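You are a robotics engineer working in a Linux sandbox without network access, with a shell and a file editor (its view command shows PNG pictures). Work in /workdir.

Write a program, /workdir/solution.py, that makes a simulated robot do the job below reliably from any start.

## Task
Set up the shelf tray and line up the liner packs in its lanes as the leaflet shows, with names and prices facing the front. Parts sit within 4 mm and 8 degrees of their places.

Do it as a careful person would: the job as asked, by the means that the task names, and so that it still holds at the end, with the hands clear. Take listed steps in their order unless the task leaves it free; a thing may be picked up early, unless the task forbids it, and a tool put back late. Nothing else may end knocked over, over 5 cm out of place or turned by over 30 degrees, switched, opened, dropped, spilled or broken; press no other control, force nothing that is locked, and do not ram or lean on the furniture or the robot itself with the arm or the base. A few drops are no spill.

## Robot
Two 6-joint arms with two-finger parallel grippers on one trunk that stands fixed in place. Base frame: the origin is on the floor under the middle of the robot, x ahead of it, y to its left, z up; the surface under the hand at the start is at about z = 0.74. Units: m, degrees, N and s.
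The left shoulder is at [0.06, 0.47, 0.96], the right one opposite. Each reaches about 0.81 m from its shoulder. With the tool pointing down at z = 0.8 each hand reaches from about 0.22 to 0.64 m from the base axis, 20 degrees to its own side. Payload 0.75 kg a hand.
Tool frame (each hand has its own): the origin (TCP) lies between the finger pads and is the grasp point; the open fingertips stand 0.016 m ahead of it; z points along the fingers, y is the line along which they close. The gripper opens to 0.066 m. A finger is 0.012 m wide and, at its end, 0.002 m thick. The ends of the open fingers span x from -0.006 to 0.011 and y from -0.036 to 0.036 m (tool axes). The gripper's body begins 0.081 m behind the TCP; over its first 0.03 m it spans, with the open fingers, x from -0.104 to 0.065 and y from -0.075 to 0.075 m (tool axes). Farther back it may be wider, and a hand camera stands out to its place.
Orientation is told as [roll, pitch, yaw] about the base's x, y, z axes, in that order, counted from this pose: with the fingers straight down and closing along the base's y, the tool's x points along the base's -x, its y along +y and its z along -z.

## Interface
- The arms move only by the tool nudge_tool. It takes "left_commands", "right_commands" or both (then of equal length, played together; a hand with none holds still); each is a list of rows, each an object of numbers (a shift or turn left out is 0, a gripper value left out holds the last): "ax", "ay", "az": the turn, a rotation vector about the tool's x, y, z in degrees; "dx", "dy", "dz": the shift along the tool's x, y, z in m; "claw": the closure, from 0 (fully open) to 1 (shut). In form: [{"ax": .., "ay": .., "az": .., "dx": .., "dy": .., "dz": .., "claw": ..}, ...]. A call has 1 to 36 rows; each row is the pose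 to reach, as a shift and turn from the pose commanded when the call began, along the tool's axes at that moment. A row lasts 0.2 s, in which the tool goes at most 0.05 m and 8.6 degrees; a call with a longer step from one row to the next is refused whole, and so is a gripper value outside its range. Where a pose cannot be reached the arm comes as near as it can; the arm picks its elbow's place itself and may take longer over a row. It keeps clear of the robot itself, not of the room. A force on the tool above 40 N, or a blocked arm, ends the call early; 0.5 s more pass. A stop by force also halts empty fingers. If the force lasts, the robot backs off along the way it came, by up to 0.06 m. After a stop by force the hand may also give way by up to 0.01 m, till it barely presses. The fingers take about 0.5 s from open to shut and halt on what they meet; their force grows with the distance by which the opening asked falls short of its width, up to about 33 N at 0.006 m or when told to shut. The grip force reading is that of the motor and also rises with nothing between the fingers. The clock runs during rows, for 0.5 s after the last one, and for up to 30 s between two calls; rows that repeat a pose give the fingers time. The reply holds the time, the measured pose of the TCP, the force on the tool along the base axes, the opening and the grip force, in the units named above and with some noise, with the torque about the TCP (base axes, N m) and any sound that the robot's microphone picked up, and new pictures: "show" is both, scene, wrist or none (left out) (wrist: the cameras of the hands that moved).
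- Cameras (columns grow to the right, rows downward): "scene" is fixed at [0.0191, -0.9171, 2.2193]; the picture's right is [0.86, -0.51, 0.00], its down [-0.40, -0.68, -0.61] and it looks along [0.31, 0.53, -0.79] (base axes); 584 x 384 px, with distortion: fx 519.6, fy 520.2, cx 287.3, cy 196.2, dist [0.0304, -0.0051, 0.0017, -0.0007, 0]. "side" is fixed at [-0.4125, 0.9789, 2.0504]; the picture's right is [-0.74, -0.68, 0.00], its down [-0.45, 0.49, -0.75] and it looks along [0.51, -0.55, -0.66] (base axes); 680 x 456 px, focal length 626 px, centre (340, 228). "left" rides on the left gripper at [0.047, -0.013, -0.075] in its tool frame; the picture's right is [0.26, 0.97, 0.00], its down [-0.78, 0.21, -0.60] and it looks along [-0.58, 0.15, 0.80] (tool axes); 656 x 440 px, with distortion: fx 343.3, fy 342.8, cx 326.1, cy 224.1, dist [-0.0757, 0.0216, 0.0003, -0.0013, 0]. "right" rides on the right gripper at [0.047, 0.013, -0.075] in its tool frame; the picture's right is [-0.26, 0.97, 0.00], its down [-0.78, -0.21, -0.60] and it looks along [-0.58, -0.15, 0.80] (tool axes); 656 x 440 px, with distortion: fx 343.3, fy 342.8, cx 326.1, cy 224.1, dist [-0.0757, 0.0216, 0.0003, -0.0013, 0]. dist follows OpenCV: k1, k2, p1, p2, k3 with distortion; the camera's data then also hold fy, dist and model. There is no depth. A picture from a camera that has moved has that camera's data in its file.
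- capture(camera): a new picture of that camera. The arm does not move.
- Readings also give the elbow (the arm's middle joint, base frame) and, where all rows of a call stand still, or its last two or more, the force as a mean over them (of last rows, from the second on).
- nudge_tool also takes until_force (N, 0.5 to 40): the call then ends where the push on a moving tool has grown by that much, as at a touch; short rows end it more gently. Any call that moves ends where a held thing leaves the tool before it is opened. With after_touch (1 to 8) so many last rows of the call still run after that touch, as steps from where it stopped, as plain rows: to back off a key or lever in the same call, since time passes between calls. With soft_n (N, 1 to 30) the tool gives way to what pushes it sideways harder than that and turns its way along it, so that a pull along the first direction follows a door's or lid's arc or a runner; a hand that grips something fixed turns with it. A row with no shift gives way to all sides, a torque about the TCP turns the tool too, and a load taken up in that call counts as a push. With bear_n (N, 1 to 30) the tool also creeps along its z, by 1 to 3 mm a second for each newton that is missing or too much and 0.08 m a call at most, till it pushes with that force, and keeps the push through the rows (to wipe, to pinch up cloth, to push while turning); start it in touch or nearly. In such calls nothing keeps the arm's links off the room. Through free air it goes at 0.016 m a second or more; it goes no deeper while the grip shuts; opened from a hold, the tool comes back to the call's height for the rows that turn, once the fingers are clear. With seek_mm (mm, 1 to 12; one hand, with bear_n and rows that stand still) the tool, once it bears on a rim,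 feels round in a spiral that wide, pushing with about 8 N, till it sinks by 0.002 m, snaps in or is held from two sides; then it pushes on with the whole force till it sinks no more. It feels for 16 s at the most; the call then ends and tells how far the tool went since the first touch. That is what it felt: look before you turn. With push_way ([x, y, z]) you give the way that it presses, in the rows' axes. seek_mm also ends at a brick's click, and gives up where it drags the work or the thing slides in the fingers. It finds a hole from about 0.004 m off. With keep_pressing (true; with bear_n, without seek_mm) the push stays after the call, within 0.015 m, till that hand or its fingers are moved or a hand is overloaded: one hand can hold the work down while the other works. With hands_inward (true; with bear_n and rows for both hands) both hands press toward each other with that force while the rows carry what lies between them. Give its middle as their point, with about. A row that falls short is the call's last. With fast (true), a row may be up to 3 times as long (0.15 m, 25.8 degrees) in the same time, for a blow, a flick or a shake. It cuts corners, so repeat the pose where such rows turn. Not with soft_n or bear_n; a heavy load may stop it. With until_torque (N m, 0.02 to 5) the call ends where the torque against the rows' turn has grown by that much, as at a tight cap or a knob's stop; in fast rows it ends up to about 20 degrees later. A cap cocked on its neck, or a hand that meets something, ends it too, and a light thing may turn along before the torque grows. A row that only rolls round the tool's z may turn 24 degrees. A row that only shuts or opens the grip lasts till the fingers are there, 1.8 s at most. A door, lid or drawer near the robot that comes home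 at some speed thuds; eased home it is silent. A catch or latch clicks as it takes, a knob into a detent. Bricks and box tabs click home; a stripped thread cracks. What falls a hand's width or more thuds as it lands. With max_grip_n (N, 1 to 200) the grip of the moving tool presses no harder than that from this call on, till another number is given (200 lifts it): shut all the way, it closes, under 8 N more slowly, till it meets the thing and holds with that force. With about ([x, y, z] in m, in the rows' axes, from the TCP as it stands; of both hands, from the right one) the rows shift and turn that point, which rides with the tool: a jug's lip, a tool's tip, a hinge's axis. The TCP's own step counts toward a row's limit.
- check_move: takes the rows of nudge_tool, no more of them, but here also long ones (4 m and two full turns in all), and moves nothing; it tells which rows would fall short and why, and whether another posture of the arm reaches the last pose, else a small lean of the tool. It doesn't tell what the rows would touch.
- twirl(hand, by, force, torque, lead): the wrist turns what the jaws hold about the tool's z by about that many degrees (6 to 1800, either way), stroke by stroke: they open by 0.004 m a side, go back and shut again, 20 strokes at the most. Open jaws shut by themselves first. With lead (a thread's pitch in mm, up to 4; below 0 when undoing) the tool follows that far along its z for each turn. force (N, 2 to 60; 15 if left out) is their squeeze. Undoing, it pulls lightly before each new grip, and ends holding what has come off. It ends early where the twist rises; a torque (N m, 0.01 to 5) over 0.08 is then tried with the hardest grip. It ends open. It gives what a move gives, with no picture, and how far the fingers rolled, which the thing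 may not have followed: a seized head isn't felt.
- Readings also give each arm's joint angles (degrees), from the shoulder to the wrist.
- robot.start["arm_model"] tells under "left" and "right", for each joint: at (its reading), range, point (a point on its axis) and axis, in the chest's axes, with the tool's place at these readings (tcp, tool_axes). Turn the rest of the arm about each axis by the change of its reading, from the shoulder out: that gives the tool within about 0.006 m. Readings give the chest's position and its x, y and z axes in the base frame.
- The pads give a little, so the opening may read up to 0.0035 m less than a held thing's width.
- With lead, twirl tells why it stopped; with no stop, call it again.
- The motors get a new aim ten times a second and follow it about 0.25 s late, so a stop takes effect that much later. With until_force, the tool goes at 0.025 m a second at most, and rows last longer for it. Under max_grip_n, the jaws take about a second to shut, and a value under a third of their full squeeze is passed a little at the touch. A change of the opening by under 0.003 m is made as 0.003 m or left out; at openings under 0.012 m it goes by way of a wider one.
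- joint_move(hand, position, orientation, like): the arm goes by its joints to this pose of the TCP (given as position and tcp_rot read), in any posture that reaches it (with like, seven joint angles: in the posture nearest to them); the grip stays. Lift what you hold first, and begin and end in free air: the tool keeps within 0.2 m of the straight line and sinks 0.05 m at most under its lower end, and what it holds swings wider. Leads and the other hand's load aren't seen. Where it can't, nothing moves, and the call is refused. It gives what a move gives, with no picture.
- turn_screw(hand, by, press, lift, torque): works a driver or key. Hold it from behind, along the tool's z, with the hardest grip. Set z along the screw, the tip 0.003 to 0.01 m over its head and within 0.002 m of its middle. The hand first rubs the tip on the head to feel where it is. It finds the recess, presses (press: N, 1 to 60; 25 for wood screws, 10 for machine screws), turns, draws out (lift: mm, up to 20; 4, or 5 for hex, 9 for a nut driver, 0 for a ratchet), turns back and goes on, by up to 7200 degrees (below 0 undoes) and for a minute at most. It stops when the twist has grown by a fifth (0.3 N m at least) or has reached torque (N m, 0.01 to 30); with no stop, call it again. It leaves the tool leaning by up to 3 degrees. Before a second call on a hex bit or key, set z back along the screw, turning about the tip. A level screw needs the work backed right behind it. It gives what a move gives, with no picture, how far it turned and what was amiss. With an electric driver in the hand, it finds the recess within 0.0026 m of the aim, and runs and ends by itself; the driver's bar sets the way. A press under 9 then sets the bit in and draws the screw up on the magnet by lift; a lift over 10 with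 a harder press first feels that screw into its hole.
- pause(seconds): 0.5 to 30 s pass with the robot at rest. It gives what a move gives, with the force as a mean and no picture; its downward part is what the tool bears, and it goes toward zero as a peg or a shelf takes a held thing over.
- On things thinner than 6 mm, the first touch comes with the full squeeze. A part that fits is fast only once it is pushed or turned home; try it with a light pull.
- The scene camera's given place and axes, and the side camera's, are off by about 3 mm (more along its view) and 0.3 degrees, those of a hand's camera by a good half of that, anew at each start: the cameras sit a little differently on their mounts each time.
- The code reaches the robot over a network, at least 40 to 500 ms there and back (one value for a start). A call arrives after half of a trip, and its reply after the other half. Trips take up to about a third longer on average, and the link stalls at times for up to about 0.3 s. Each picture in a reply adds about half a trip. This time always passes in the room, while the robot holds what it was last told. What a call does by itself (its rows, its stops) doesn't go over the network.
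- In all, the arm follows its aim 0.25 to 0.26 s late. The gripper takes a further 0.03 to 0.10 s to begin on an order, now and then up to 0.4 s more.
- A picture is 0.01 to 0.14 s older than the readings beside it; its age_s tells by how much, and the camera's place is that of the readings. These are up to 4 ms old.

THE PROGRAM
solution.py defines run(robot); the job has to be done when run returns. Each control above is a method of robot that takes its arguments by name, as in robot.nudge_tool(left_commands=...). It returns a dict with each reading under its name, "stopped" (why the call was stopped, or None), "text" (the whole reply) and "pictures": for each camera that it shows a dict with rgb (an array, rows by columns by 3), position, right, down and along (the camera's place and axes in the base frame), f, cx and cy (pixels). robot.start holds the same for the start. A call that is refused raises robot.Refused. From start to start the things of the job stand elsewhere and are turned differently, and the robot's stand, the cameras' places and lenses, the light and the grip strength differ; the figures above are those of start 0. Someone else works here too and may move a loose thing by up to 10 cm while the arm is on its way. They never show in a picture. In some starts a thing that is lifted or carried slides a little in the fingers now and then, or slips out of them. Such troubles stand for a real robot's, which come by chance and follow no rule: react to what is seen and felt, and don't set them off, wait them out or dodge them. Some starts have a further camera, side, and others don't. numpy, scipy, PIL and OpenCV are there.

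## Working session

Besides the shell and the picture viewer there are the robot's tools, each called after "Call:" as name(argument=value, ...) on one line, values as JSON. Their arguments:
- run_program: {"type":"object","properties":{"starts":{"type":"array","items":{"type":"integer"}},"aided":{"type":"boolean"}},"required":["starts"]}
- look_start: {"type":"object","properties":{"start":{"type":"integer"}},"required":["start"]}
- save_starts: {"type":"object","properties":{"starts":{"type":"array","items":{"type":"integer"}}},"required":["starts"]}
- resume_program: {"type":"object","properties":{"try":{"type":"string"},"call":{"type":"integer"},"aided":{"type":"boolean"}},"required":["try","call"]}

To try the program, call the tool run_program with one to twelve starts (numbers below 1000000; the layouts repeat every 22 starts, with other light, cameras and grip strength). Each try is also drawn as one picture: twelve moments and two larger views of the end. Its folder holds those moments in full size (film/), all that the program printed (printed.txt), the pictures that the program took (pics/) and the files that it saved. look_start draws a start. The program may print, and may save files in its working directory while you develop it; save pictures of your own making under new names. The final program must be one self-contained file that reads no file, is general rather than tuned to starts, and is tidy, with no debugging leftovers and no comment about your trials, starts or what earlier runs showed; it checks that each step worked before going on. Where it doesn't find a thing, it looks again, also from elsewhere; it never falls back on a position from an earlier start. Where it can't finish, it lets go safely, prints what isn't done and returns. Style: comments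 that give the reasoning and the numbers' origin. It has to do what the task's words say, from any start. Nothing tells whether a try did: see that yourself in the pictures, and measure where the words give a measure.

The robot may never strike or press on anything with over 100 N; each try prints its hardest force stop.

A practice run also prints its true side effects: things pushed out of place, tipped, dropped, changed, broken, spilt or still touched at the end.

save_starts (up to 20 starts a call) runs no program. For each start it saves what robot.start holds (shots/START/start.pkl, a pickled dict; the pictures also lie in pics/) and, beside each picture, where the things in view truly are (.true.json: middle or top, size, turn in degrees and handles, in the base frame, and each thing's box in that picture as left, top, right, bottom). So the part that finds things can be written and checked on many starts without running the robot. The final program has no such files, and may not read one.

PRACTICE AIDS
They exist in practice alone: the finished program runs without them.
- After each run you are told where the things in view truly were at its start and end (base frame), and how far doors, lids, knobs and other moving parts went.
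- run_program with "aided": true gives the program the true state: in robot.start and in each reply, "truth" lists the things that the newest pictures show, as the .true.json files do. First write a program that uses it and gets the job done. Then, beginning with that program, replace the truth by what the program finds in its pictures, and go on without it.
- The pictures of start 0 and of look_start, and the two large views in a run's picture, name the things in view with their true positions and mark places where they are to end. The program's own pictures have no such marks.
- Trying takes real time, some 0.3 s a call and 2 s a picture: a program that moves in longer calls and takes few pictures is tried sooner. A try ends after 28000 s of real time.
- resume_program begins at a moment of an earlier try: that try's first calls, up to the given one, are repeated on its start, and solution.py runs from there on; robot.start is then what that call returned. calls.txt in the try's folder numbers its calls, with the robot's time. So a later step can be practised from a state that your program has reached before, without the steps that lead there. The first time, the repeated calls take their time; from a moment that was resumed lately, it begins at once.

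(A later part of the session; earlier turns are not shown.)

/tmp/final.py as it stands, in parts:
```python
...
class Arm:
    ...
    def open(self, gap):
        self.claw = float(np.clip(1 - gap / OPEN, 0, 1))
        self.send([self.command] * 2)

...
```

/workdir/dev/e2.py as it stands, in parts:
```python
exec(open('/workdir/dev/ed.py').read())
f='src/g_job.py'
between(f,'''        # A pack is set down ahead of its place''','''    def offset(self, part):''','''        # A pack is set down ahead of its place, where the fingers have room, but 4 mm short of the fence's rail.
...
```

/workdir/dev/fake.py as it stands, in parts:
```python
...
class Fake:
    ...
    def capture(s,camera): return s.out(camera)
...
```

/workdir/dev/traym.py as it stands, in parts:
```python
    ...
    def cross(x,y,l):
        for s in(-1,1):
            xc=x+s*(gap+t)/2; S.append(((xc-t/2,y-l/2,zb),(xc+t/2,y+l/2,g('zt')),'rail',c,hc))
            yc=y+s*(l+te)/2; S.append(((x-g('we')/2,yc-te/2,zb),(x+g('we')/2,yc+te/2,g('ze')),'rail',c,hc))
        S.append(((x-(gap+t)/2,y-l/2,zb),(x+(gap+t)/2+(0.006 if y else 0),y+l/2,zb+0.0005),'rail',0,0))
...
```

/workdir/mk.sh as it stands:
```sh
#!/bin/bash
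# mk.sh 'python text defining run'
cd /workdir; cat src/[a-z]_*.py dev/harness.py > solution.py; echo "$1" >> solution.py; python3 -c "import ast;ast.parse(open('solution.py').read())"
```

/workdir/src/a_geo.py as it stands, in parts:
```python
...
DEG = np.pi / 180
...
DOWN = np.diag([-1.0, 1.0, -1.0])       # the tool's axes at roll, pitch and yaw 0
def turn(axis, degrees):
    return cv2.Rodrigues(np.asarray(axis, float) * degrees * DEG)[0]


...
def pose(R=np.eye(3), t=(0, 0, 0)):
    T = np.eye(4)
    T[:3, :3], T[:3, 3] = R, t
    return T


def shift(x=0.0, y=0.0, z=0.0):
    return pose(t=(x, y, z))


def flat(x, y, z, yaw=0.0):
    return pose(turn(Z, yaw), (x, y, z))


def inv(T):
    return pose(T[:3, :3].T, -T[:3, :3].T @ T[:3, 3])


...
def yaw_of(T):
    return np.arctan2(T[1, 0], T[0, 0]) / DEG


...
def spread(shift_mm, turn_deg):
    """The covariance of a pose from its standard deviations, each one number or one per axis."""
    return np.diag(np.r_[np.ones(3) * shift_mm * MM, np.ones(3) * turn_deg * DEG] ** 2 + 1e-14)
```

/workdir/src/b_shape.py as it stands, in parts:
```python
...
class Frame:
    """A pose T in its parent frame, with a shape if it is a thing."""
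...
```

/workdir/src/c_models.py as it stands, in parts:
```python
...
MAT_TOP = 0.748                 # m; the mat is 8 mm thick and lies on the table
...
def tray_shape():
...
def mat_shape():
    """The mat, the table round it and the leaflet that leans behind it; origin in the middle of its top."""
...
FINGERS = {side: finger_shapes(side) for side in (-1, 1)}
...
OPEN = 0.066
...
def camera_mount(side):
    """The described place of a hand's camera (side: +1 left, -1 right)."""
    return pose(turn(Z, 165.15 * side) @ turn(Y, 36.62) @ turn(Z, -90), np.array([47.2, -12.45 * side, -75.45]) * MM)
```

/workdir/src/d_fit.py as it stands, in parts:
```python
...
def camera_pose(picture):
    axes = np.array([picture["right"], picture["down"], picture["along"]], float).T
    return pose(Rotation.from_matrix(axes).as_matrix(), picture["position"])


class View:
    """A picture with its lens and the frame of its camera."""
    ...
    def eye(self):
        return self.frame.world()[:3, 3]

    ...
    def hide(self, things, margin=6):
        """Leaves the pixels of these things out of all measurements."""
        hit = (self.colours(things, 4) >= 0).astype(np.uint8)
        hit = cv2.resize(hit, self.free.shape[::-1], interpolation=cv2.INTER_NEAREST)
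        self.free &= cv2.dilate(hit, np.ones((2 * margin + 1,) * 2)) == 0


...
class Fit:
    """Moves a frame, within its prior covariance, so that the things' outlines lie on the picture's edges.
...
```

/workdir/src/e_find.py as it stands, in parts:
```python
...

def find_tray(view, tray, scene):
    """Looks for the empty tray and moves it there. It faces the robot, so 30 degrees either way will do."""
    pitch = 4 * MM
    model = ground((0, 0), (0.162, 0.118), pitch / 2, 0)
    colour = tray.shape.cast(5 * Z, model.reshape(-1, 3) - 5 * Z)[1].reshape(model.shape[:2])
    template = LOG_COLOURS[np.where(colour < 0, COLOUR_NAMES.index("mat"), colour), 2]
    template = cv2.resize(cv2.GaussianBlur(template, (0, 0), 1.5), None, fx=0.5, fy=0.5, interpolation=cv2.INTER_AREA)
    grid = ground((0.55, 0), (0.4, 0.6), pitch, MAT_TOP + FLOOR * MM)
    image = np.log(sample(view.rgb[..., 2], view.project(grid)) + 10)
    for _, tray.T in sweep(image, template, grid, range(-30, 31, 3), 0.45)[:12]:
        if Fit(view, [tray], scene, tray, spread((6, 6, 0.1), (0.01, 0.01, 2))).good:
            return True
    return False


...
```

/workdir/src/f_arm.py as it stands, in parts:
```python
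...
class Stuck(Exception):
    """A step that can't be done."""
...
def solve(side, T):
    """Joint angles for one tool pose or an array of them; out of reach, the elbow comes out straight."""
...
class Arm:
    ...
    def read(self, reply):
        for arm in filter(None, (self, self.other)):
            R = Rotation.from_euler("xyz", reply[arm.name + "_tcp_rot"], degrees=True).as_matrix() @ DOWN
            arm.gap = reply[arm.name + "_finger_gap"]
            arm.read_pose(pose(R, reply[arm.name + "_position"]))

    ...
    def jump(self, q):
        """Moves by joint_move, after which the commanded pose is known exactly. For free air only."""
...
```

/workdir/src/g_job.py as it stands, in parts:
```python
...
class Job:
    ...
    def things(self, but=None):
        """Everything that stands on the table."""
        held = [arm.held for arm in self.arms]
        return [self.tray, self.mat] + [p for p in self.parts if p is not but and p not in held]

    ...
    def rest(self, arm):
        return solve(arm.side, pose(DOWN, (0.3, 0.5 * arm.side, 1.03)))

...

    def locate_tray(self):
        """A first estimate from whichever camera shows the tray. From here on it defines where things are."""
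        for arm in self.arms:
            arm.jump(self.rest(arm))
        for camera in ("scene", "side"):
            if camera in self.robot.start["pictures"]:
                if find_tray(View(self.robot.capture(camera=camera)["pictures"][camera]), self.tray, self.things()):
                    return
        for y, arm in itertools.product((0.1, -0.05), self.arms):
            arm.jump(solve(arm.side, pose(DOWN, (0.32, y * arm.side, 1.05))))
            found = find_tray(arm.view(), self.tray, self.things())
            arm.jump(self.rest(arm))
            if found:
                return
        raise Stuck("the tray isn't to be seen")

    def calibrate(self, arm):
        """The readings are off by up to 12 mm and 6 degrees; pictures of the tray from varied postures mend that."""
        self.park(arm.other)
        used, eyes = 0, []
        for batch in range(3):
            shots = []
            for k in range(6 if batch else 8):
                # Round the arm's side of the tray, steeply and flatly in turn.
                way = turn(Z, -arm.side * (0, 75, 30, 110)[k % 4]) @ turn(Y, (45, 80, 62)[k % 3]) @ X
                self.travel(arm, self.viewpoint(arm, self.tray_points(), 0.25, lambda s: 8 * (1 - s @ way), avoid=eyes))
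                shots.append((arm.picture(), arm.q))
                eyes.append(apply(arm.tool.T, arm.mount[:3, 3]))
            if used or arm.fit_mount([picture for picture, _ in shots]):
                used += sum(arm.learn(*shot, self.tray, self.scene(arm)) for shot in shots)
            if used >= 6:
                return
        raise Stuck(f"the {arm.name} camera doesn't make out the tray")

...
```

```bash
cd /workdir && python3 - <<'E'
f='src/e_find.py'
s=open(f).read()
a='''def find_tray(view, tray, scene):
    """Looks for the empty tray and moves it there. It faces the robot, so 30 degrees either way will do."""
'''
b='''def find_tray(view, tray, scene, tilt=0.01):
    """Looks for the empty tray and moves it there. It faces the robot, so 30 degrees either way will do.

    The camera may be tilted by about that many degrees more than is known.
    """
'''
assert a in s; s=s.replace(a,b)
a='''        if Fit(view, [tray], scene, tray, spread((6, 6, 0.1), (0.01, 0.01, 2))).good:
            return True
'''
b='''        if Fit(view, [tray], scene, tray, spread((6, 6, 0.1 + 3 * tilt), (tilt, tilt, 2))).good:
            # The tray is level, so any tilt is the camera's and is taken out about that.
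            T = pose(turn(np.cross(tray.T[:3, 2], Z), 1 / DEG), view.eye()) @ shift(*-view.eye()) @ tray.T
            tray.T = flat(*T[:2, 3], MAT_TOP, yaw_of(T))
            return True
'''
assert a in s; s=s.replace(a,b)
open(f,'w').write(s)
f='src/g_job.py'
s=open(f).read()
i=s.index('    def locate_tray(self):'); j=s.index('    def calibrate(self, arm):')
s=s[:i]+'''    def locate_tray(self):
        """A first estimate from whichever camera shows the tray. From here on it defines where things are."""
        def fixed_camera_finds_it():
            cameras = [camera for camera in ("scene", "side") if camera in self.robot.start["pictures"]]
            views = (View(self.robot.capture(camera=camera)["pictures"][camera]) for camera in cameras)
            return any(find_tray(view, self.tray, self.things()) for view in views)

        for arm in self.arms:
            arm.jump(self.rest(arm))
        if fixed_camera_finds_it():
            return
        # An arm at rest may be in a fixed camera's way, so each is first moved inward. Only then do the hands look
        # along the table, as their cameras are still up to 6 degrees off.
        for y, arm in itertools.product((0.15, -0.05, -0.1, 0, 0.1), self.arms):
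            arm.jump(solve(arm.side, pose(DOWN, (0.32, y * arm.side, 1.05))))
            found = fixed_camera_finds_it() if y > 0.1 else find_tray(arm.view(), self.tray, self.things(), tilt=4)
            arm.jump(self.rest(arm))
            if found:
                return
        raise Stuck("the tray isn't to be seen")

'''+s[j:]
open(f,'w').write(s)
E
cat > dev/t131.py <<'E'
import sys,json,numpy as np,cv2,pickle,glob
from PIL import Image
exec(''.join(open(f).read() for f in sorted(glob.glob('/workdir/src/[a-z]_*.py'))))
def load(p):
    d=json.load(open(p+'.json')); d['rgb']=np.array(Image.open(p+'.png').convert('RGB')); return d
for n in ['000_scene','000_side','003_scene','004_side','007_left','011_right','015_left','019_right']:
    pic=load('/workdir/runs/052_start127/pics/'+n)
    view=View(pic); tilt=0.01
    if 'left' in n or 'right' in n:
        side=1 if 'left' in n else -1; tilt=4
        tool=Frame(camera_pose(pic)@inv(camera_mount(side)))
        view.hide([Frame(shift(y=s*OPEN/2),tool,FINGERS[s][k]) for k in (0,1) for s in (-1,1)])
    tray=Frame(np.eye(4),None,tray_shape()); mat=Frame(np.eye(4),tray,mat_shape()); scene=[tray,mat]
    print(n,find_tray(view,tray,scene,tilt),np.round(tray.T[:3,3],4),round(yaw_of(tray.T),1))
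E
python3 dev/t131.py; cat dev/harness.py
```

```text
000_scene True [0.5517 0.0528 0.748 ] -0.2
000_side True [0.5493 0.0542 0.748 ] -0.0
003_scene False [0.818 0.028 0.748] 0.0
004_side False [ 0.942  -0.1232  0.748 ] 24.0
007_left False [ 0.2606 -0.3253  0.748 ] -3.0
011_right False [ 0.3652 -0.495   0.748 ] 9.0
015_left True [0.5518 0.0462 0.748 ] 0.5
019_right True [0.5459 0.0642 0.748 ] 0.1


# ================================================================ dev harness
import pickle, time, os, glob, traceback
np.set_printoptions(precision=1, suppress=True, linewidth=200)
def mmdeg(x): return np.r_[np.asarray(x)[:3]/MM,np.asarray(x)[3:]/DEG]
class EndOfLog(BaseException): pass
class Logged:
    """Wraps the robot: replays the first calls from a log, records the rest."""
    def __init__(s, robot, replay=None, n=0):
        s.robot=robot; s.log=[]; s.old=[]; s.Refused=robot.Refused if robot else type('Refused',(Exception,),{})
        if replay:
            d=pickle.load(open(f'/workdir/runs/{replay}/log.pkl','rb')); s.start=s.thaw(d[0][2]); s.old=d[1:n+1]; s.log=[d[0]]
        else:
            s.start=robot.start; s.log=[('start',{},s.freeze(robot.start))]
        s.last=s.start
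    def freeze(s,r):
        return dict(r,text=r.get('text','')[-700:] if r.get('stopped') or 'sound' in r.get('text','') else '',pictures={k:dict(p,rgb=cv2.imencode('.png',np.asarray(p['rgb']))[1]) for k,p in r.get('pictures',{}).items()})
    def thaw(s,r): return dict(r,pictures={k:dict(p,rgb=cv2.imdecode(p['rgb'],1)) for k,p in r['pictures'].items()})
    def __getattr__(s,name):
        def call(**kw):
            k=len(s.log)-1
            if k<len(s.old):
                n0,kw0,r=s.old[k]
                if n0!=name or set(kw0)!=set(kw) or any(len(kw0[a])!=len(kw[a]) for a in kw if a.endswith('commands')): print('REPLAY DIVERGES at',k+1,n0,name); raise EndOfLog
                s.log.append(s.old[k]); r=s.thaw(r); s.last=dict(s.last,**r); return r
            if s.robot is None: raise EndOfLog
            r=getattr(s.robot,name)(**kw); s.log.append((name,kw,s.freeze(r))); s.last=dict(s.last,**r)
            if r.get('stopped'): say('!! stopped:',r['stopped'][:110])
            for line in r['text'].split('\n'):
                if 'sound' in line or 'short' in line or 'reach' in line: say('!!',line[:150])
            return r
        return call
DEV=dict(robot=None,quiet=0,draw=None)
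def main(r): real_run(r)
real_run=globals().get('run')
def ncall(): return len(DEV['robot'].log)-1
def say(*a):
    if ncall()>=DEV['quiet']:
        if DEV.get('file'):
            with open('say.txt','a') as f: print(f'[{ncall()}]',*a,file=f)
        if not DEV.get('file') or str(a[0]).startswith(('FORGET','FREE HANDS after S','!!')): print(f'[{ncall()}]',*a,flush=True)
def brief(a):
    if isinstance(a,Arm): return a.name[0].upper()
    if isinstance(a,(Part,Place)): return a.kind+str(np.r_[a.world()[:3,3]/MM,yaw_of(a.world())].round().astype(int).tolist()).replace(' ','')
    return None
def spy(cls,name,after=None,before=None):
    f=getattr(cls,name)
    def g(self,*a,**k):
        if before: before(self,*a,**k)
        r=f(self,*a,**k)
        if after: after(r,self,*a,**k)
        return r
    setattr(cls,name,g)
def truth_of(part):
    c=apply(part.world(),part.height/2*Z); T=[t for t in DEV['robot'].last.get('truth',[]) if part.kind.split()[-1] in t['name']]
    if not T: return ''
    t=min(T,key=lambda t:np.linalg.norm(t['centre']-c)); return f"true-est {(t['centre']-c)/MM} yaw {t['yaw']} tilt {t['tilt']}"
def fit_done(r,self,view,things,scene,frame,prior,least=.6):
    what=things[0].kind if isinstance(things[0],Part) else 'tray' if len(things)==1 else 'fingers'
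    say(f'    fit {what} {"ok" if self.good else "BAD"} {self.share:.2f} n={self.count} moved',mmdeg(self.moved),'sd',mmdeg(np.sqrt(np.diag(self.covariance)))) if DEV.get('fits') or (not self.good and DEV.get('bad')) else None
    if DEV['draw'] and ncall()>=DEV['quiet']: DEV['draw'](view,self,what)
spy(Fit,'__init__',fit_done)
spy(Job,'locate_tray',lambda r,s: say('tray at',s.tray.T[:2,3]/MM,yaw_of(s.tray.T)))
spy(Job,'calibrate',lambda r,s,a: say('calibrated',a.name,a.errors[:6],a.errors[6:9]/MM,'mount',mmdeg(difference(camera_mount(a.side),a.mount))))
spy(Job,'survey',lambda r,s,*a,**k: say('survey ->',len(s.parts),'missing',s.missing()))
spy(Job,'drag_tray',lambda r,s,goal,*a,**k: say('tray off goal by',mmdeg(difference(goal,s.tray.T))))
spy(Job,'measure',lambda r,s,v,arm,p: say('   measure',arm.name[0],r,brief(p),'held' if p.parent in[a.tool for a in s.arms] else '',truth_of(p)) if DEV.get('more') or not r else None)
def grip_text(G): return f'tip {apply(G,TIP)/MM} tilt {np.degrees(np.arctan2(G[0,2],-G[2,2])):.0f} lean {np.degrees(np.arcsin(G[2,1])):.0f} cam {G[2,0]:.1f}'
spy(Job,'grasp',before=lambda s,arm,p,G: say('grasp',brief(arm),brief(p),grip_text(G)),after=lambda r,s,arm,p,G: say('  picked',r,'gap',round(arm.gap/MM,1)) if DEV.get('more') or not r else None)
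spy(Job,'put',before=lambda s,arm,p,g: say(' put at',(inv(s.tray.T)@g)[:3,3]/MM,grip_text(inv(p.T))))
spy(Job,'release',lambda r,s,arm,p,T: say('  released',brief(p),truth_of(p) if p in s.parts else 'LOST'))
def fill_done(r,s,pl):
    if ncall()>DEV.get('fill0',0): say('DONE',pl.kind,mmdeg(pl.offset(pl.part)),truth_rel(pl),'t',DEV['robot'].last['time'])
spy(Job,'fill',fill_done,lambda s,pl: DEV.update(fill0=ncall()))
spy(Arm,'line',lambda r,s,T,*a,**k: say('      line',s.name[0],'z %.0f'%((apply(T,TIP)[2]-MAT_TOP)/MM),'miss',s.miss(T,TIP)/MM,rotvec(s.tool.T[:3,:3]@T[:3,:3].T)/DEG,'F',DEV['robot'].last[s.name+'_force']) if DEV.get('lines') else None)
def dev_run(robot,main,replay=None,n=0,**opts):
    DEV.update(opts); DEV['robot']=r=Logged(robot,replay,n); DEV['quiet']=opts.get('quiet',n); t0=time.process_time()
    try: main(r)
    except EndOfLog: print('end of log')
    except Exception: traceback.print_exc(file=__import__('sys').stdout)
    finally:
        print('calls',ncall(),'time',r.last['time'],'cpu',round(time.process_time()-t0))
        if robot: pickle.dump(r.log,open('log.pkl','wb')); pickle.dump(DEV.get('meas',[]),open('meas.pkl','wb'))
def save_cal(job): pickle.dump([(a.errors,a.doubt,a.mount) for a in job.arms]+[job.home],open('cal.pkl','wb'))
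def save_fit(view,fit,what):
    im=(255*(np.clip(view.rgb[...,::-1],0,255)/255.)**0.7).astype('uint8').copy(); o=fit.outline
    T=fit.frame.T; fit.frame.T=fit.start@step(fit.moved)
    if len(o.thing):
        m=o.misfit() if hasattr(o,'edge') and len(o.edge)==len(o.thing) else None
        for i,p in enumerate(view.project(o.points())):
            c=(0,255,255) if m is None else ((0,255,0) if abs(m[i])<1.2 and o.clarity[i]>0.3 else (0,0,255))
            cv2.circle(im,tuple(np.round(p*16).astype(int)),14,c,-1,cv2.LINE_AA,4)
    fit.frame.T=T; cv2.putText(im,f'{what} {fit.share:.2f} {fit.count}',(5,40),0,.7,(0,255,255),2)
    DEV['nfit']=DEV.get('nfit',0)+1; os.makedirs('fits',exist_ok=True); cv2.imwrite(f'fits/{ncall():04d}_{DEV["nfit"]:03d}_{what.replace(" ","")}.jpg',im)
ARM_STATE='errors doubt mount bias drag claw command command_known q gap'.split()
def checkpoint(job):
    if any(a.held for a in job.arms): return
    d=dict(arms=[{k:getattr(a,k) for k in ARM_STATE} for a in job.arms],tray=job.tray.T,mat=job.mat.world(),home=job.home,
           parts=[(p.kind,p.world(),p.parent is job.tray,p.shape is SHAPES[p.kind,True]) for p in job.parts],
           places=[job.parts.index(p.part) if p.part else None for p in job.places])
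    os.makedirs('states',exist_ok=True); pickle.dump(d,open(f'states/{ncall()}.pkl','wb'))
def restore(r,run,n):
    """The job as it stood after call n of a try."""
    job=Job(r); d=pickle.load(open(f'/workdir/runs/{run}/states/{n}.pkl','rb'))
    r.log=pickle.load(open(f'/workdir/runs/{run}/log.pkl','rb'))[:n+1]
    for a,s in zip(job.arms,d['arms']): a.__dict__.update(s); a.tool.T=a.pose_at(a.q)
    job.tray.T,job.home=d['tray'],d['home']; job.mat.put(d['mat']); job.searched=True
    for kind,T,inside,standing in d['parts']:
        p=Part(kind,T,standing); p.put(T,job.tray if inside else None); job.parts.append(p)
    for p,k in zip(job.places,d['places']): p.part=None if k is None else job.parts[k]
    return job
spy(Job,'prepare',lambda r,s: save_cal(s))
def inspected(r,s,places):
    for pl in places:
        if pl.part: say('INSPECT',pl.kind,pl.filled(),mmdeg(pl.offset(pl.part)),truth_rel(pl))
spy(Job,'inspect',inspected)
spy(Job,'free_hands',before=lambda s: say('FREE HANDS after '+repr(__import__('sys').exc_info()[1])))
spy(Job,'forget',before=lambda s,p: say('FORGET',brief(p),'held' if p in[a.held for a in s.arms] else ''))
def truth_rel(pl):
    # the true offset of the nearest thing of that kind from the place, in the tray's frame, from the newest pictures
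    seen={};tray=None
    for n,kw,r in DEV['robot'].log[::-1]:
        if not r.get('pictures') or not r.get('truth'): continue
        tray=tray or next((t for t in r['truth'] if 'tray' in t['name']),None)
        if not tray: continue
        T=flat(*tray['centre'][:2],MAT_TOP,tray['yaw']+90)@pl.T; c=apply(T,KINDS[pl.kind][2]*MM/2*Z)
        for t in r['truth']:
            if pl.kind.split()[-1] in t['name'] and np.linalg.norm(t['centre']-c)<.02: return f"TRUE {(T[:3,:3].T@(t['centre']-c))/MM} yaw {t['yaw']} tilt {t['tilt']}"
    return ''
for _n in ('fill','pull_tray','push_tray','prepare','inspect'): spy(Job,_n,lambda r,s,*a: checkpoint(s))
def snapshot(job):
    tag=lambda p: 'tray' if p.parent is job.tray else None if p.parent is None else [a.tool for a in job.arms].index(p.parent)
    return dict(arms=[{k:getattr(a,k) for k in ('errors','mount','q','gap')} for a in job.arms],tray=job.tray.T,mat=job.mat.world(),home=job.home,
                parts=[(p.kind,p.T,tag(p),p.shape is SHAPES[p.kind,True]) for p in job.parts],places=[job.parts.index(p.part) if p.part in job.parts else None for p in job.places])
def m0(s,v,arm,p=None): DEV.setdefault('meas',[]).append(dict(call=ncall(),arm=s.arms.index(arm),part=s.parts.index(p) if p in s.parts else None,before=snapshot(s),by=__import__('sys')._getframe(2).f_code.co_name))
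def m1(r,s,v,arm,p=None): DEV['meas'][-1].update(ok=bool(r),tray=s.tray.T,T=p.world() if p else None)
spy(Job,'measure',m1,m0); spy(Job,'see_tray',m1,m0)

spy(Job,'push',before=lambda s,pl,arm,G: say('push',arm.name,mmdeg(pl.offset(pl.part)),grip_text(G)))
for _n in ('slide','coax'): spy(Job,_n,before=lambda s,p,g,arm,G,_n=_n: say(_n,arm.name,grip_text(G),[mmdeg(pl.offset(p)) for pl in s.places if pl.part is p]))
def go_on(run,n):
    def main(r):
        job=restore(r,run,n)
        try:
            if not any(p.part for p in job.places): job.insist(job.pull_tray)
            if not job.places[12].part: job.complete(job.places[:-3]); job.insist(job.push_tray)
            job.complete(job.places)
        except Stuck as e: print('STUCK',e)
        job.free_hands()
        for a in job.arms: job.park(a)
        print([p.kind for p in job.places if not p.filled()])
    return main

def go_plates(run,n):
    def main(r):
        job=restore(r,run,n)
        if not any(p.part for p in job.places): job.insist(job.pull_tray)
        for pl in job.places[:3]: job.insist(job.fill,pl)
    return main
def graft(run,n,lost):
    """Goes on in another try of the same start with the calibration and places of this one."""
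    def main(r):
        job=restore(r,run,n)
        for a in job.arms: a.read(r.robot.start); a.command,a.command_known,a.claw=a.q,False,0.01
        job.forget(min(job.parts,key=lambda p:np.linalg.norm(p.world()[:2,3]-lost)))
        try:
            for pl in job.places[:8]: job.insist(job.fill,pl)
        except Stuck as e: print('STUCK',e)
        job.free_hands()
    return main
spy(Job,'coax',before=lambda s,p,g,arm,G: say('  coax',brief(p),p.rest(),'by',(g-p.world())[:2,3]/MM,truth_of(p)),after=lambda r,s,p,g,arm,G: say('  coaxed',brief(p),p in s.parts,truth_of(p)))
```

```bash
cd /workdir && ./mk.sh 'def blind(r):
    for c in ("scene","side"): r.start["pictures"].pop(c,None)
    main(r)
def run(robot): dev_run(robot,blind,bad=1,file=1)' && tail -4 solution.py
```

```text
def blind(r):
    for c in ("scene","side"): r.start["pictures"].pop(c,None)
    main(r)
def run(robot): dev_run(robot,blind,bad=1,file=1)
```

Call:
run_program(starts=[127,121,128,99,104,111], aided=true)

```text
start 127: the program ran to its end; ended at 2238 s after 825 calls; force stops 2, the hardest at 40 N; side effects: none; picture: runs/053_start127/film.png
truly, at the start (base frame, m): lane divider middle [0.588, -0.11, 0.769], turned -90.0 degrees; lane divider middle [0.588, -0.16, 0.769], turned -90.0 degrees; lane divider middle [0.588, -0.21, 0.769], turned -90.0 degrees; tall back plate middle [0.588, -0.264, 0.783], turned 0.0 degrees; low front fence middle [0.588, -0.32, 0.767], turned 0.0 degrees; plain liner pack middle [0.641, 0.413, 0.778], turned 152.0 degrees; plain liner pack middle [0.658, 0.215, 0.778], turned -86.0 degrees; plain liner pack middle [0.553, 0.32, 0.778], turned -90.0 degrees; plain liner pack middle [0.448, 0.32, 0.778], turned -93.0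 degrees; price ticket middle [0.418, -0.26, 0.766], turned -90.0 degrees; rose liner pack middle [0.658, 0.32, 0.778], turned -96.0 degrees; rose liner pack middle [0.553, 0.425, 0.778], turned -92.0 degrees; rose liner pack middle [0.567, 0.221, 0.778], turned -20.0 degrees; rose liner pack middle [0.448, 0.215, 0.778], turned -96.0 degrees; price ticket middle [0.418, -0.15, 0.766], turned -90.0 degrees; shelf tray middle [0.55, 0.05, 0.757], turned -90.0 degrees
truly, at the end (base frame, m): lane divider middle [0.558, 0.049, 0.775], turned -90.0 degrees; lane divider middle [0.559, -0.039, 0.775], turned -90.0 degrees; lane divider middle [0.559, 0.136, 0.775], turned -90.0 degrees; tall back plate middle [0.688, 0.048, 0.789], turned 90.0 degrees; low front fence middle [0.43, 0.048, 0.773], turned 90.0 degrees; plain liner pack middle [0.529, 0.091, 0.784], turned -90.0 degrees; plain liner pack middle [0.471, 0.093, 0.784], turned -90.0 degrees; plain liner pack middle [0.646, 0.093, 0.784], turned -90.0 degrees; plain liner pack middle [0.588, 0.091, 0.784], turned -90.0 degrees; price ticket middle [0.415, 0.093, 0.772], turned -90.0 degrees; rose liner pack middle [0.471, 0.004, 0.784], turned -90.0 degrees; rose liner pack middle [0.588, 0.004, 0.784], turned -90.0 degrees; rose liner pack middle [0.529, 0.005, 0.784], turned -90.0 degrees; rose liner pack middle [0.645, 0.004, 0.784], turned -90.0 degrees; price ticket middle [0.415, 0.006, 0.772], turned -90.0 degrees; security tag middle [0.248, -0.64, 0.75], turned -110.0 degrees
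[9] !! stopped: stopped (left hand): the force on the tool passed its limit at 40 N (the readings are from after the stop); th
[10] !! stopped: stopped (left hand): the force on the tool passed its limit at 40 N (the readings are from after the stop); th
All parts are in their places.
calls 825 time 2237.7 cpu 98

start 121: the program ran to its end; ended at 1890 s after 807 calls; force stops 0; side effects: none; picture: runs/053_start121/film.png
truly, at the start (base frame, m): lane divider middle [0.588, -0.21, 0.769], turned -90.0 degrees; lane divider middle [0.588, -0.26, 0.769], turned -90.0 degrees; lane divider middle [0.588, -0.31, 0.769], turned -90.0 degrees; tall back plate middle [0.588, -0.363, 0.783], turned 0.0 degrees; low front fence middle [0.588, -0.42, 0.767], turned 0.0 degrees; plain liner pack middle [0.672, 0.338, 0.778], turned 36.0 degrees; plain liner pack middle [0.658, 0.115, 0.778], turned -86.0 degrees; plain liner pack middle [0.553, 0.22, 0.778], turned -90.0 degrees; plain liner pack middle [0.448, 0.22, 0.778], turned -93.0 degrees; price ticket middle [0.418, -0.36, 0.766], turned -90.0 degrees; rose liner pack middle [0.658, 0.22, 0.778], turned -96.0 degrees; rose liner pack middle [0.553, 0.325, 0.778], turned -92.0 degrees; rose liner pack middle [0.553, 0.115, 0.778], turned -91.0 degrees; rose liner pack middle [0.448, 0.115, 0.778], turned -96.0 degrees; price ticket middle [0.418, -0.25, 0.766], turned -90.0 degrees; shelf tray middle [0.551, -0.05, 0.757], turned -90.0 degrees
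truly, at the end (base frame, m): lane divider middle [0.556, 0.038, 0.775], turned -90.0 degrees; lane divider middle [0.558, -0.05, 0.775], turned -90.0 degrees; lane divider middle [0.556, -0.138, 0.775], turned 90.0 degrees; tall back plate middle [0.686, -0.05, 0.789], turned 90.0 degrees; low front fence middle [0.429, -0.051, 0.773], turned -90.0 degrees; plain liner pack middle [0.526, -0.007, 0.784], turned -89.0 degrees; plain liner pack middle [0.468, -0.009, 0.784], turned -90.0 degrees; plain liner pack middle [0.586, -0.006, 0.784], turned -89.0 degrees; plain liner pack middle [0.644, -0.006, 0.784], turned -89.0 degrees; price ticket middle [0.413, -0.006, 0.772], turned -90.0 degrees; rose liner pack middle [0.469, -0.095, 0.784], turned -90.0 degrees; rose liner pack middle [0.586, -0.093, 0.784], turned -89.0 degrees; rose liner pack middle [0.528, -0.094, 0.784], turned -89.0 degrees; rose liner pack middle [0.645, -0.095, 0.784], turned -89.0 degrees; price ticket middle [0.413, -0.094, 0.772], turned -90.0 degrees; security tag middle [0.248, -0.74, 0.75], turned -110.0 degrees
[219] FORGET plain pack[661,356,748,39] 
All parts are in their places.
calls 807 time 1889.6 cpu 95

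start 128: the program ran to its end; ended at 2179 s after 937 calls; force stops 0; side effects: none; picture: runs/053_start128/film.png
truly, at the start (base frame, m): lane divider middle [0.588, -0.16, 0.769], turned -90.0 degrees; lane divider middle [0.588, -0.21, 0.769], turned -90.0 degrees; lane divider middle [0.588, -0.26, 0.769], turned -90.0 degrees; tall back plate middle [0.588, -0.314, 0.783], turned 0.0 degrees; low front fence middle [0.588, -0.37, 0.767], turned 0.0 degrees; plain liner pack middle [0.652, 0.363, 0.778], turned -37.0 degrees; plain liner pack middle [0.658, 0.165, 0.778], turned -86.0 degrees; plain liner pack middle [0.553, 0.27, 0.778], turned -90.0 degrees; plain liner pack middle [0.448, 0.27, 0.778], turned -93.0 degrees; price ticket middle [0.418, -0.31, 0.766], turned -90.0 degrees; rose liner pack middle [0.674, 0.259, 0.778], turned 168.0 degrees; rose liner pack middle [0.553, 0.375, 0.778], turned -92.0 degrees; rose liner pack middle [0.553, 0.165, 0.778], turned -91.0 degrees; rose liner pack middle [0.448, 0.165, 0.778], turned -96.0 degrees; price ticket middle [0.418, -0.2, 0.766], turned -90.0 degrees; shelf tray middle [0.55, 0.0, 0.757], turned -90.0 degrees
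truly, at the end (base frame, m): lane divider middle [0.559, 0.089, 0.775], turned -90.0 degrees; lane divider middle [0.561, 0.001, 0.775], turned -90.0 degrees; lane divider middle [0.559, -0.089, 0.775], turned -90.0 degrees; tall back plate middle [0.689, 0.002, 0.789], turned 90.0 degrees; low front fence middle [0.432, 0.0, 0.773], turned -90.0 degrees; plain liner pack middle [0.529, 0.044, 0.784], turned -89.0 degrees; plain liner pack middle [0.471, 0.044, 0.784], turned -90.0 degrees; plain liner pack middle [0.589, 0.047, 0.784], turned -90.0 degrees; plain liner pack middle [0.648, 0.046, 0.784], turned -90.0 degrees; price ticket middle [0.415, 0.045, 0.772], turned -90.0 degrees; rose liner pack middle [0.472, -0.044, 0.784], turned -90.0 degrees; rose liner pack middle [0.589, -0.042, 0.784], turned -89.0 degrees; rose liner pack middle [0.53, -0.043, 0.784], turned -89.0 degrees; rose liner pack middle [0.649, -0.043, 0.784], turned -90.0 degrees; price ticket middle [0.416, -0.044, 0.772], turned -90.0 degrees; security tag middle [0.248, -0.69, 0.75], turned -110.0 degrees
All parts are in their places.
calls 937 time 2178.7 cpu 105

start 99: the program ran to its end; ended at 1767 s after 770 calls; force stops 0; side effects: none; picture: runs/053_start99/film.png
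truly, at the start (base frame, m): lane divider middle [0.588, -0.21, 0.769], turned -90.0 degrees; lane divider middle [0.588, -0.26, 0.769], turned -90.0 degrees; lane divider middle [0.588, -0.31, 0.769], turned -90.0 degrees; tall back plate middle [0.588, -0.364, 0.783], turned 0.0 degrees; low front fence middle [0.588, -0.42, 0.767], turned 0.0 degrees; plain liner pack middle [0.672, 0.338, 0.778], turned 36.0 degrees; plain liner pack middle [0.658, 0.115, 0.778], turned -86.0 degrees; plain liner pack middle [0.553, 0.22, 0.778], turned -90.0 degrees; plain liner pack middle [0.448, 0.22, 0.778], turned -93.0 degrees; price ticket middle [0.418, -0.36, 0.766], turned -90.0 degrees; rose liner pack middle [0.658, 0.22, 0.778], turned -96.0 degrees; rose liner pack middle [0.553, 0.325, 0.778], turned -92.0 degrees; rose liner pack middle [0.553, 0.115, 0.778], turned -91.0 degrees; rose liner pack middle [0.448, 0.115, 0.778], turned -96.0 degrees; price ticket middle [0.418, -0.25, 0.766], turned -90.0 degrees; shelf tray middle [0.55, -0.05, 0.757], turned -90.0 degrees
truly, at the end (base frame, m): lane divider middle [0.559, 0.037, 0.775], turned -90.0 degrees; lane divider middle [0.557, -0.139, 0.775], turned -90.0 degrees; lane divider middle [0.557, -0.051, 0.775], turned -90.0 degrees; tall back plate middle [0.688, -0.052, 0.789], turned 90.0 degrees; low front fence middle [0.43, -0.051, 0.773], turned -90.0 degrees; plain liner pack middle [0.529, -0.007, 0.784], turned -90.0 degrees; plain liner pack middle [0.471, -0.008, 0.784], turned -90.0 degrees; plain liner pack middle [0.588, -0.008, 0.784], turned -90.0 degrees; plain liner pack middle [0.647, -0.008, 0.784], turned -90.0 degrees; price ticket middle [0.415, -0.007, 0.772], turned -90.0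 degrees; rose liner pack middle [0.469, -0.094, 0.784], turned -90.0 degrees; rose liner pack middle [0.529, -0.096, 0.784], turned -90.0 degrees; rose liner pack middle [0.647, -0.097, 0.784], turned -90.0 degrees; rose liner pack middle [0.587, -0.096, 0.784], turned -90.0 degrees; price ticket middle [0.414, -0.095, 0.772], turned -90.0 degrees; security tag middle [0.248, -0.74, 0.75], turned -110.0 degrees
[542] FORGET rose pack[545,336,748,-89] 
All parts are in their places.
calls 770 time 1767.2 cpu 95

start 104: the program ran to its end; ended at 1820 s after 769 calls; force stops 0; side effects: none; picture: runs/053_start104/film.png
truly, at the start (base frame, m): lane divider middle [0.588, -0.11, 0.769], turned -90.0 degrees; lane divider middle [0.588, -0.16, 0.769], turned -90.0 degrees; lane divider middle [0.588, -0.21, 0.769], turned -90.0 degrees; tall back plate middle [0.588, -0.263, 0.783], turned 0.0 degrees; low front fence middle [0.588, -0.32, 0.767], turned 0.0 degrees; plain liner pack middle [0.658, 0.425, 0.778], turned -86.0 degrees; plain liner pack middle [0.658, 0.215, 0.778], turned -86.0 degrees; plain liner pack middle [0.535, 0.329, 0.778], turned 11.0 degrees; plain liner pack middle [0.448, 0.32, 0.778], turned -93.0 degrees; price ticket middle [0.418, -0.26, 0.766], turned -90.0 degrees; rose liner pack middle [0.658, 0.32, 0.778], turned -96.0 degrees; rose liner pack middle [0.553, 0.425, 0.778], turned -92.0 degrees; rose liner pack middle [0.551, 0.241, 0.778], turned -7.0 degrees; rose liner pack middle [0.447, 0.226, 0.778], turned -104.0 degrees; price ticket middle [0.418, -0.15, 0.766], turned -90.0 degrees; shelf tray middle [0.55, 0.05, 0.757], turned -90.0 degrees
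truly, at the end (base frame, m): lane divider middle [0.559, 0.052, 0.775], turned -90.0 degrees; lane divider middle [0.559, -0.036, 0.775], turned -90.0 degrees; lane divider middle [0.56, 0.14, 0.775], turned -90.0 degrees; tall back plate middle [0.688, 0.051, 0.789], turned 90.0 degrees; low front fence middle [0.431, 0.052, 0.773], turned 90.0 degrees; plain liner pack middle [0.528, 0.095, 0.784], turned -89.0 degrees; plain liner pack middle [0.472, 0.096, 0.784], turned -89.0 degrees; plain liner pack middle [0.587, 0.096, 0.784], turned -89.0 degrees; plain liner pack middle [0.646, 0.094, 0.784], turned -89.0 degrees; price ticket middle [0.415, 0.096, 0.772], turned -90.0 degrees; rose liner pack middle [0.47, 0.009, 0.784], turned -90.0 degrees; rose liner pack middle [0.647, 0.007, 0.784], turned -90.0 degrees; rose liner pack middle [0.531, 0.009, 0.784], turned -90.0 degrees; rose liner pack middle [0.587, 0.008, 0.784], turned -89.0 degrees; price ticket middle [0.415, 0.008, 0.772], turned -90.0 degrees; security tag middle [0.248, -0.64, 0.75], turned -110.0 degrees
All parts are in their places.
calls 769 time 1820.3 cpu 88

start 111: the program ran to its end; ended at 1512 s after 599 calls; force stops 0; side effects: none; picture: runs/053_start111/film.png
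truly, at the start (base frame, m): lane divider middle [0.588, -0.16, 0.769], turned -90.0 degrees; lane divider middle [0.588, -0.21, 0.769], turned -90.0 degrees; lane divider middle [0.588, -0.26, 0.769], turned -90.0 degrees; tall back plate middle [0.588, -0.314, 0.783], turned 0.0 degrees; low front fence middle [0.588, -0.37, 0.767], turned 0.0 degrees; plain liner pack middle [0.656, 0.391, 0.778], turned 136.0 degrees; plain liner pack middle [0.658, 0.165, 0.778], turned -86.0 degrees; plain liner pack middle [0.561, 0.28, 0.778], turned 83.0 degrees; plain liner pack middle [0.448, 0.27, 0.778], turned -93.0 degrees; price ticket middle [0.418, -0.31, 0.766], turned -90.0 degrees; rose liner pack middle [0.658, 0.27, 0.778], turned -96.0 degrees; rose liner pack middle [0.569, 0.384, 0.778], turned 87.0 degrees; rose liner pack middle [0.553, 0.165, 0.778], turned -91.0 degrees; rose liner pack middle [0.448, 0.165, 0.778], turned -96.0 degrees; price ticket middle [0.418, -0.2, 0.766], turned -90.0 degrees; shelf tray middle [0.55, 0.0, 0.757], turned -90.0 degrees
truly, at the end (base frame, m): lane divider middle [0.436, 0.089, 0.775], turned -90.0 degrees; lane divider middle [0.436, 0.001, 0.775], turned -90.0 degrees; lane divider middle [0.435, -0.088, 0.775], turned 90.0 degrees; tall back plate middle [0.562, 0.002, 0.789], turned 90.0 degrees; low front fence middle [0.588, -0.37, 0.767], turned 0.0 degrees; plain liner pack middle [0.406, 0.046, 0.784], turned -90.0 degrees; plain liner pack middle [0.677, 0.121, 0.773], turned -62.0 degrees; plain liner pack middle [0.465, 0.045, 0.784], turned -89.0 degrees; plain liner pack middle [0.525, 0.045, 0.784], turned -89.0 degrees; price ticket middle [0.418, -0.31, 0.766], turned -90.0 degrees; rose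 liner pack middle [0.658, 0.27, 0.778], turned -96.0 degrees; rose liner pack middle [0.569, 0.384, 0.778], turned 87.0 degrees; rose liner pack middle [0.434, 0.255, 0.778], turned -180.0 degrees; rose liner pack middle [0.448, 0.165, 0.778], turned -96.0 degrees; price ticket middle [0.418, -0.2, 0.766], turned -90.0 degrees; security tag middle [0.248, -0.69, 0.75], turned -110.0 degrees
[478] !! stopped: stopped in row 9 (left hand): the held thing left the tool; the commanded pose is now the measured one
[478] FORGET plain pack[505,62,840,-88] held
[500] FORGET rose pack[669,257,748,-99] 
[500] FORGET rose pack[443,252,748,178] 
[500] FORGET rose pack[453,161,748,-99] 
[500] FORGET rose pack[584,373,748,85] 
[500] FORGET plain pack[659,103,774,-66] 
[500] FREE HANDS after Stuck('the plain pack is out of reach')
[519] FREE HANDS after Stuck('the right camera finds no viewpoint')
[554] FORGET plain pack[680,111,748,-66] 
[597] FORGET rose pack[667,255,748,-102] 
[597] FORGET rose pack[584,375,748,84] 
[597] FORGET rose pack[452,159,748,-102] 
[597] FORGET rose pack[442,251,748,180] 
[597] FORGET plain pack[654,93,774,-66] 
[597] FREE HANDS after Stuck('the plain pack is out of reach')
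Not finished: the plain pack is out of reach.
Not in place: plain pack, rose pack, rose pack, rose pack, rose pack, fence, plain ticket, rose ticket.
calls 599 time 1512.2 cpu 175
```

```bash
cd /workdir && grep -n "tray at\|calibrated" runs/053_start*/say.txt | cut -c1-210; sed -n '/\[46[0-9]\]/,$p' runs/053_start111/say.txt | cut -c1-190 | head -60; cat dev/t120.py; ls runs/053_start111/states; sed -n 1,172p src/c_models.py | grep -n "RESTS\|def \|KINDS" 
```

```text
runs/053_start104/say.txt:1:[9] tray at [561.2  47.3] -2.251987907467075
runs/053_start104/say.txt:2:[26] calibrated left [-2.2 -0.4  0.4 -0.1 -3.3 -2.1] [16.6 16.1  0.9] mount [ 0.4  0.4 -1.7  0.1  0.  -0.1]
runs/053_start104/say.txt:3:[43] calibrated right [-2.5 -0.2  0.1  0.9  1.  -4.3] [-4.4 14.5  0.1] mount [-0.   0.1 -3.   0.1 -0.   0.1]
runs/053_start111/say.txt:1:[9] tray at [548.6  -8.7] -2.655012749469483
runs/053_start111/say.txt:2:[27] calibrated left [-1.5 -0.9  0.8 -2.9 -1.6 -2.7] [13.7 14.7  1.3] mount [-1.6  0.   2.   0.1  0.   0.2]
runs/053_start111/say.txt:3:[46] calibrated right [-2.4 -0.2 -0.1 -0.2  2.  -1.4] [-15.7  12.1   0.7] mount [ 0.4  1.4 -0.2  0.1 -0.   0.1]
runs/053_start121/say.txt:13:[12] tray at [555.  -36.9] 2.3602123672526845
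runs/053_start121/say.txt:14:[28] calibrated left [ 2.1 -0.1 -0.   0.6  1.5 -3.2] [-9.9 -6.8  0. ] mount [ 0.3 -0.3  2.6  0.1  0.1  0.1]
runs/053_start121/say.txt:15:[46] calibrated right [ 2.  -1.   0.5  0.8 -0.8  2.3] [18.6 -7.2 -0.4] mount [-0.7  0.1 -1.1 -0.  -0.  -0. ]
runs/053_start127/say.txt:2:[9] tray at [550.8  45.1] 0.4056734371575217
runs/053_start127/say.txt:4:[27] calibrated left [-0.9 -0.3  0.3  4.4  3.9  1.3] [  7.7 -12.7  -0.2] mount [-1.  -0.4 -0.2  0.1  0.  -0. ]
runs/053_start127/say.txt:5:[45] calibrated right [-1.4 -1.2  0.2  5.3  1.1  0.6] [  4.9 -12.1  -1.2] mount [-3.9 -1.2 -0.9  0.2  0.  -0.1]
runs/053_start128/say.txt:1:[9] tray at [553.7  -9.4] -3.282189855362388
runs/053_start128/say.txt:2:[27] calibrated left [-3.2 -0.2 -0.1  0.1 -1.2 -3. ] [25.1 17.7  2.4] mount [-1.4  1.4 -1.5 -0.   0.  -0.1]
runs/053_start128/say.txt:3:[45] calibrated right [-3.7 -0.6  0.1  1.6  1.4  0.1] [-17.2  17.5  -0.2] mount [ 0.9 -0.3  2.4 -0.   0.  -0. ]
runs/053_start99/say.txt:13:[12] tray at [556.5 -39.9] 2.3478160085931172
runs/053_start99/say.txt:14:[28] calibrated left [ 2.   0.2 -0.3  0.6  1.5 -3.4] [-8.  -8.4  1.7] mount [ 0.8 -0.3 -1.2  0.   0.1  0. ]
runs/053_start99/say.txt:15:[46] calibrated right [ 2.  -0.8  0.4  0.9 -0.7  2.4] [ 20.3 -10.3  -0.1] mount [ 0.3 -0.5 -3.3  0.1 -0.   0. ]
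[465]   released rose pack[443,252,748,178] true-est [-9.4  3.4  0.5] yaw -180.0 tilt 0
[465] grasp L plain pack[664,151,748,-88] tip [ 0.   0.  28.2] tilt 18 lean 24 cam -0.3
[477]  put at [-86.8  44.2   5.5] tip [-1.6 -0.  29.6] tilt 18 lean 19 cam -0.3
[478] !! stopped: stopped in row 9 (left hand): the held thing left the tool; the commanded pose is now the measured one
[478] FORGET plain pack[505,62,840,-88] held
[500] survey -> 15 missing []
[500] FORGET rose pack[669,257,748,-99] 
[500] FORGET rose pack[443,252,748,178] 
[500] FORGET rose pack[453,161,748,-99] 
[500] FORGET rose pack[584,373,748,85] 
[500] FORGET plain pack[659,103,774,-66] 
[500] FREE HANDS after Stuck('the plain pack is out of reach')
[519] FREE HANDS after Stuck('the right camera finds no viewpoint')
[532] survey -> 15 missing []
[532] grasp L plain pack[681,120,748,-67] tip [ 0.   0.  32.4] tilt 36 lean 12 cam -0.6
[535]    measure l False plain pack[682,120,748,-67]  true-est [ 0.4 11.2 -4.5] yaw -65.0 tilt 85
[543]   picked False gap 65.9
[543] grasp L plain pack[678,117,748,-67] tip [ 0.   0.  32.4] tilt 36 lean 12 cam -0.6
[545]    measure l False plain pack[678,117,748,-67]  true-est [ 3.3  8.2 -4.5] yaw -65.0 tilt 85
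[554] FORGET plain pack[680,111,748,-66] 
[554]   picked False gap 65.9
[597] survey -> 15 missing []
[597] FORGET rose pack[667,255,748,-102] 
[597] FORGET rose pack[584,375,748,84] 
[597] FORGET rose pack[452,159,748,-102] 
[597] FORGET rose pack[442,251,748,180] 
[597] FORGET plain pack[654,93,774,-66] 
[597] FREE HANDS after Stuck('the plain pack is out of reach')
[597] FREE HANDS after None
exec(open('/workdir/dev/off.py').read())
os.chdir('/tmp'); dev_run(None,main,replay=sys.argv[1],n=10**6,quiet=10**6)
116.pkl
186.pkl
250.pkl
275.pkl
307.pkl
347.pkl
381.pkl
442.pkl
92.pkl
10:KINDS = {                       # length, thickness, height, colour
17:def part_shape(kind, standing):
19:    length, thickness, height, colour = KINDS[kind]
34:SHAPES = {(kind, standing): part_shape(kind, standing) for kind in KINDS for standing in (False, True)}
38:RESTS = [turn(X, 0), turn(X, -90), turn(X, 90), turn(X, 180), turn(Y, 90), turn(Y, -90)]
44:    def __init__(self, kind, T, standing=True):
47:        self.length, self.thickness, self.height = self.size = np.array(KINDS[kind][:3]) * MM
49:    def ends(self):
53:    def middle(self):
56:    def rest(self):
57:        """Which of the RESTS it is nearest to."""
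58:        return int(np.argmax([R[2] @ self.world()[2, :3] for R in RESTS]))
60:    def resting(self, T, rest):
62:        return T @ pose(RESTS[rest], np.abs(RESTS[rest][2]) @ self.size / 2 * Z) @ shift(z=-self.height / 2)
64:    def yaw(self):
65:        return yaw_of(self.world()[:3, :3] @ RESTS[self.rest()].T)
67:    def level(self, z):
71:    def span(self, G):
77:def tray_shape():
78:    def rail(x, y, bevel, bevel_height):
82:    def slot_floor(x, y):
98:def mat_shape():
113:def pack_face(kind, rest, x, y):
114:    """The colours of the face that is up in one of the RESTS, at places (mm) from its middle."""
135:def pack_print(kind, blur, pitch):
144:def tint(kind, rgb):
152:def finger_shapes(side):
170:def camera_mount(side):
```

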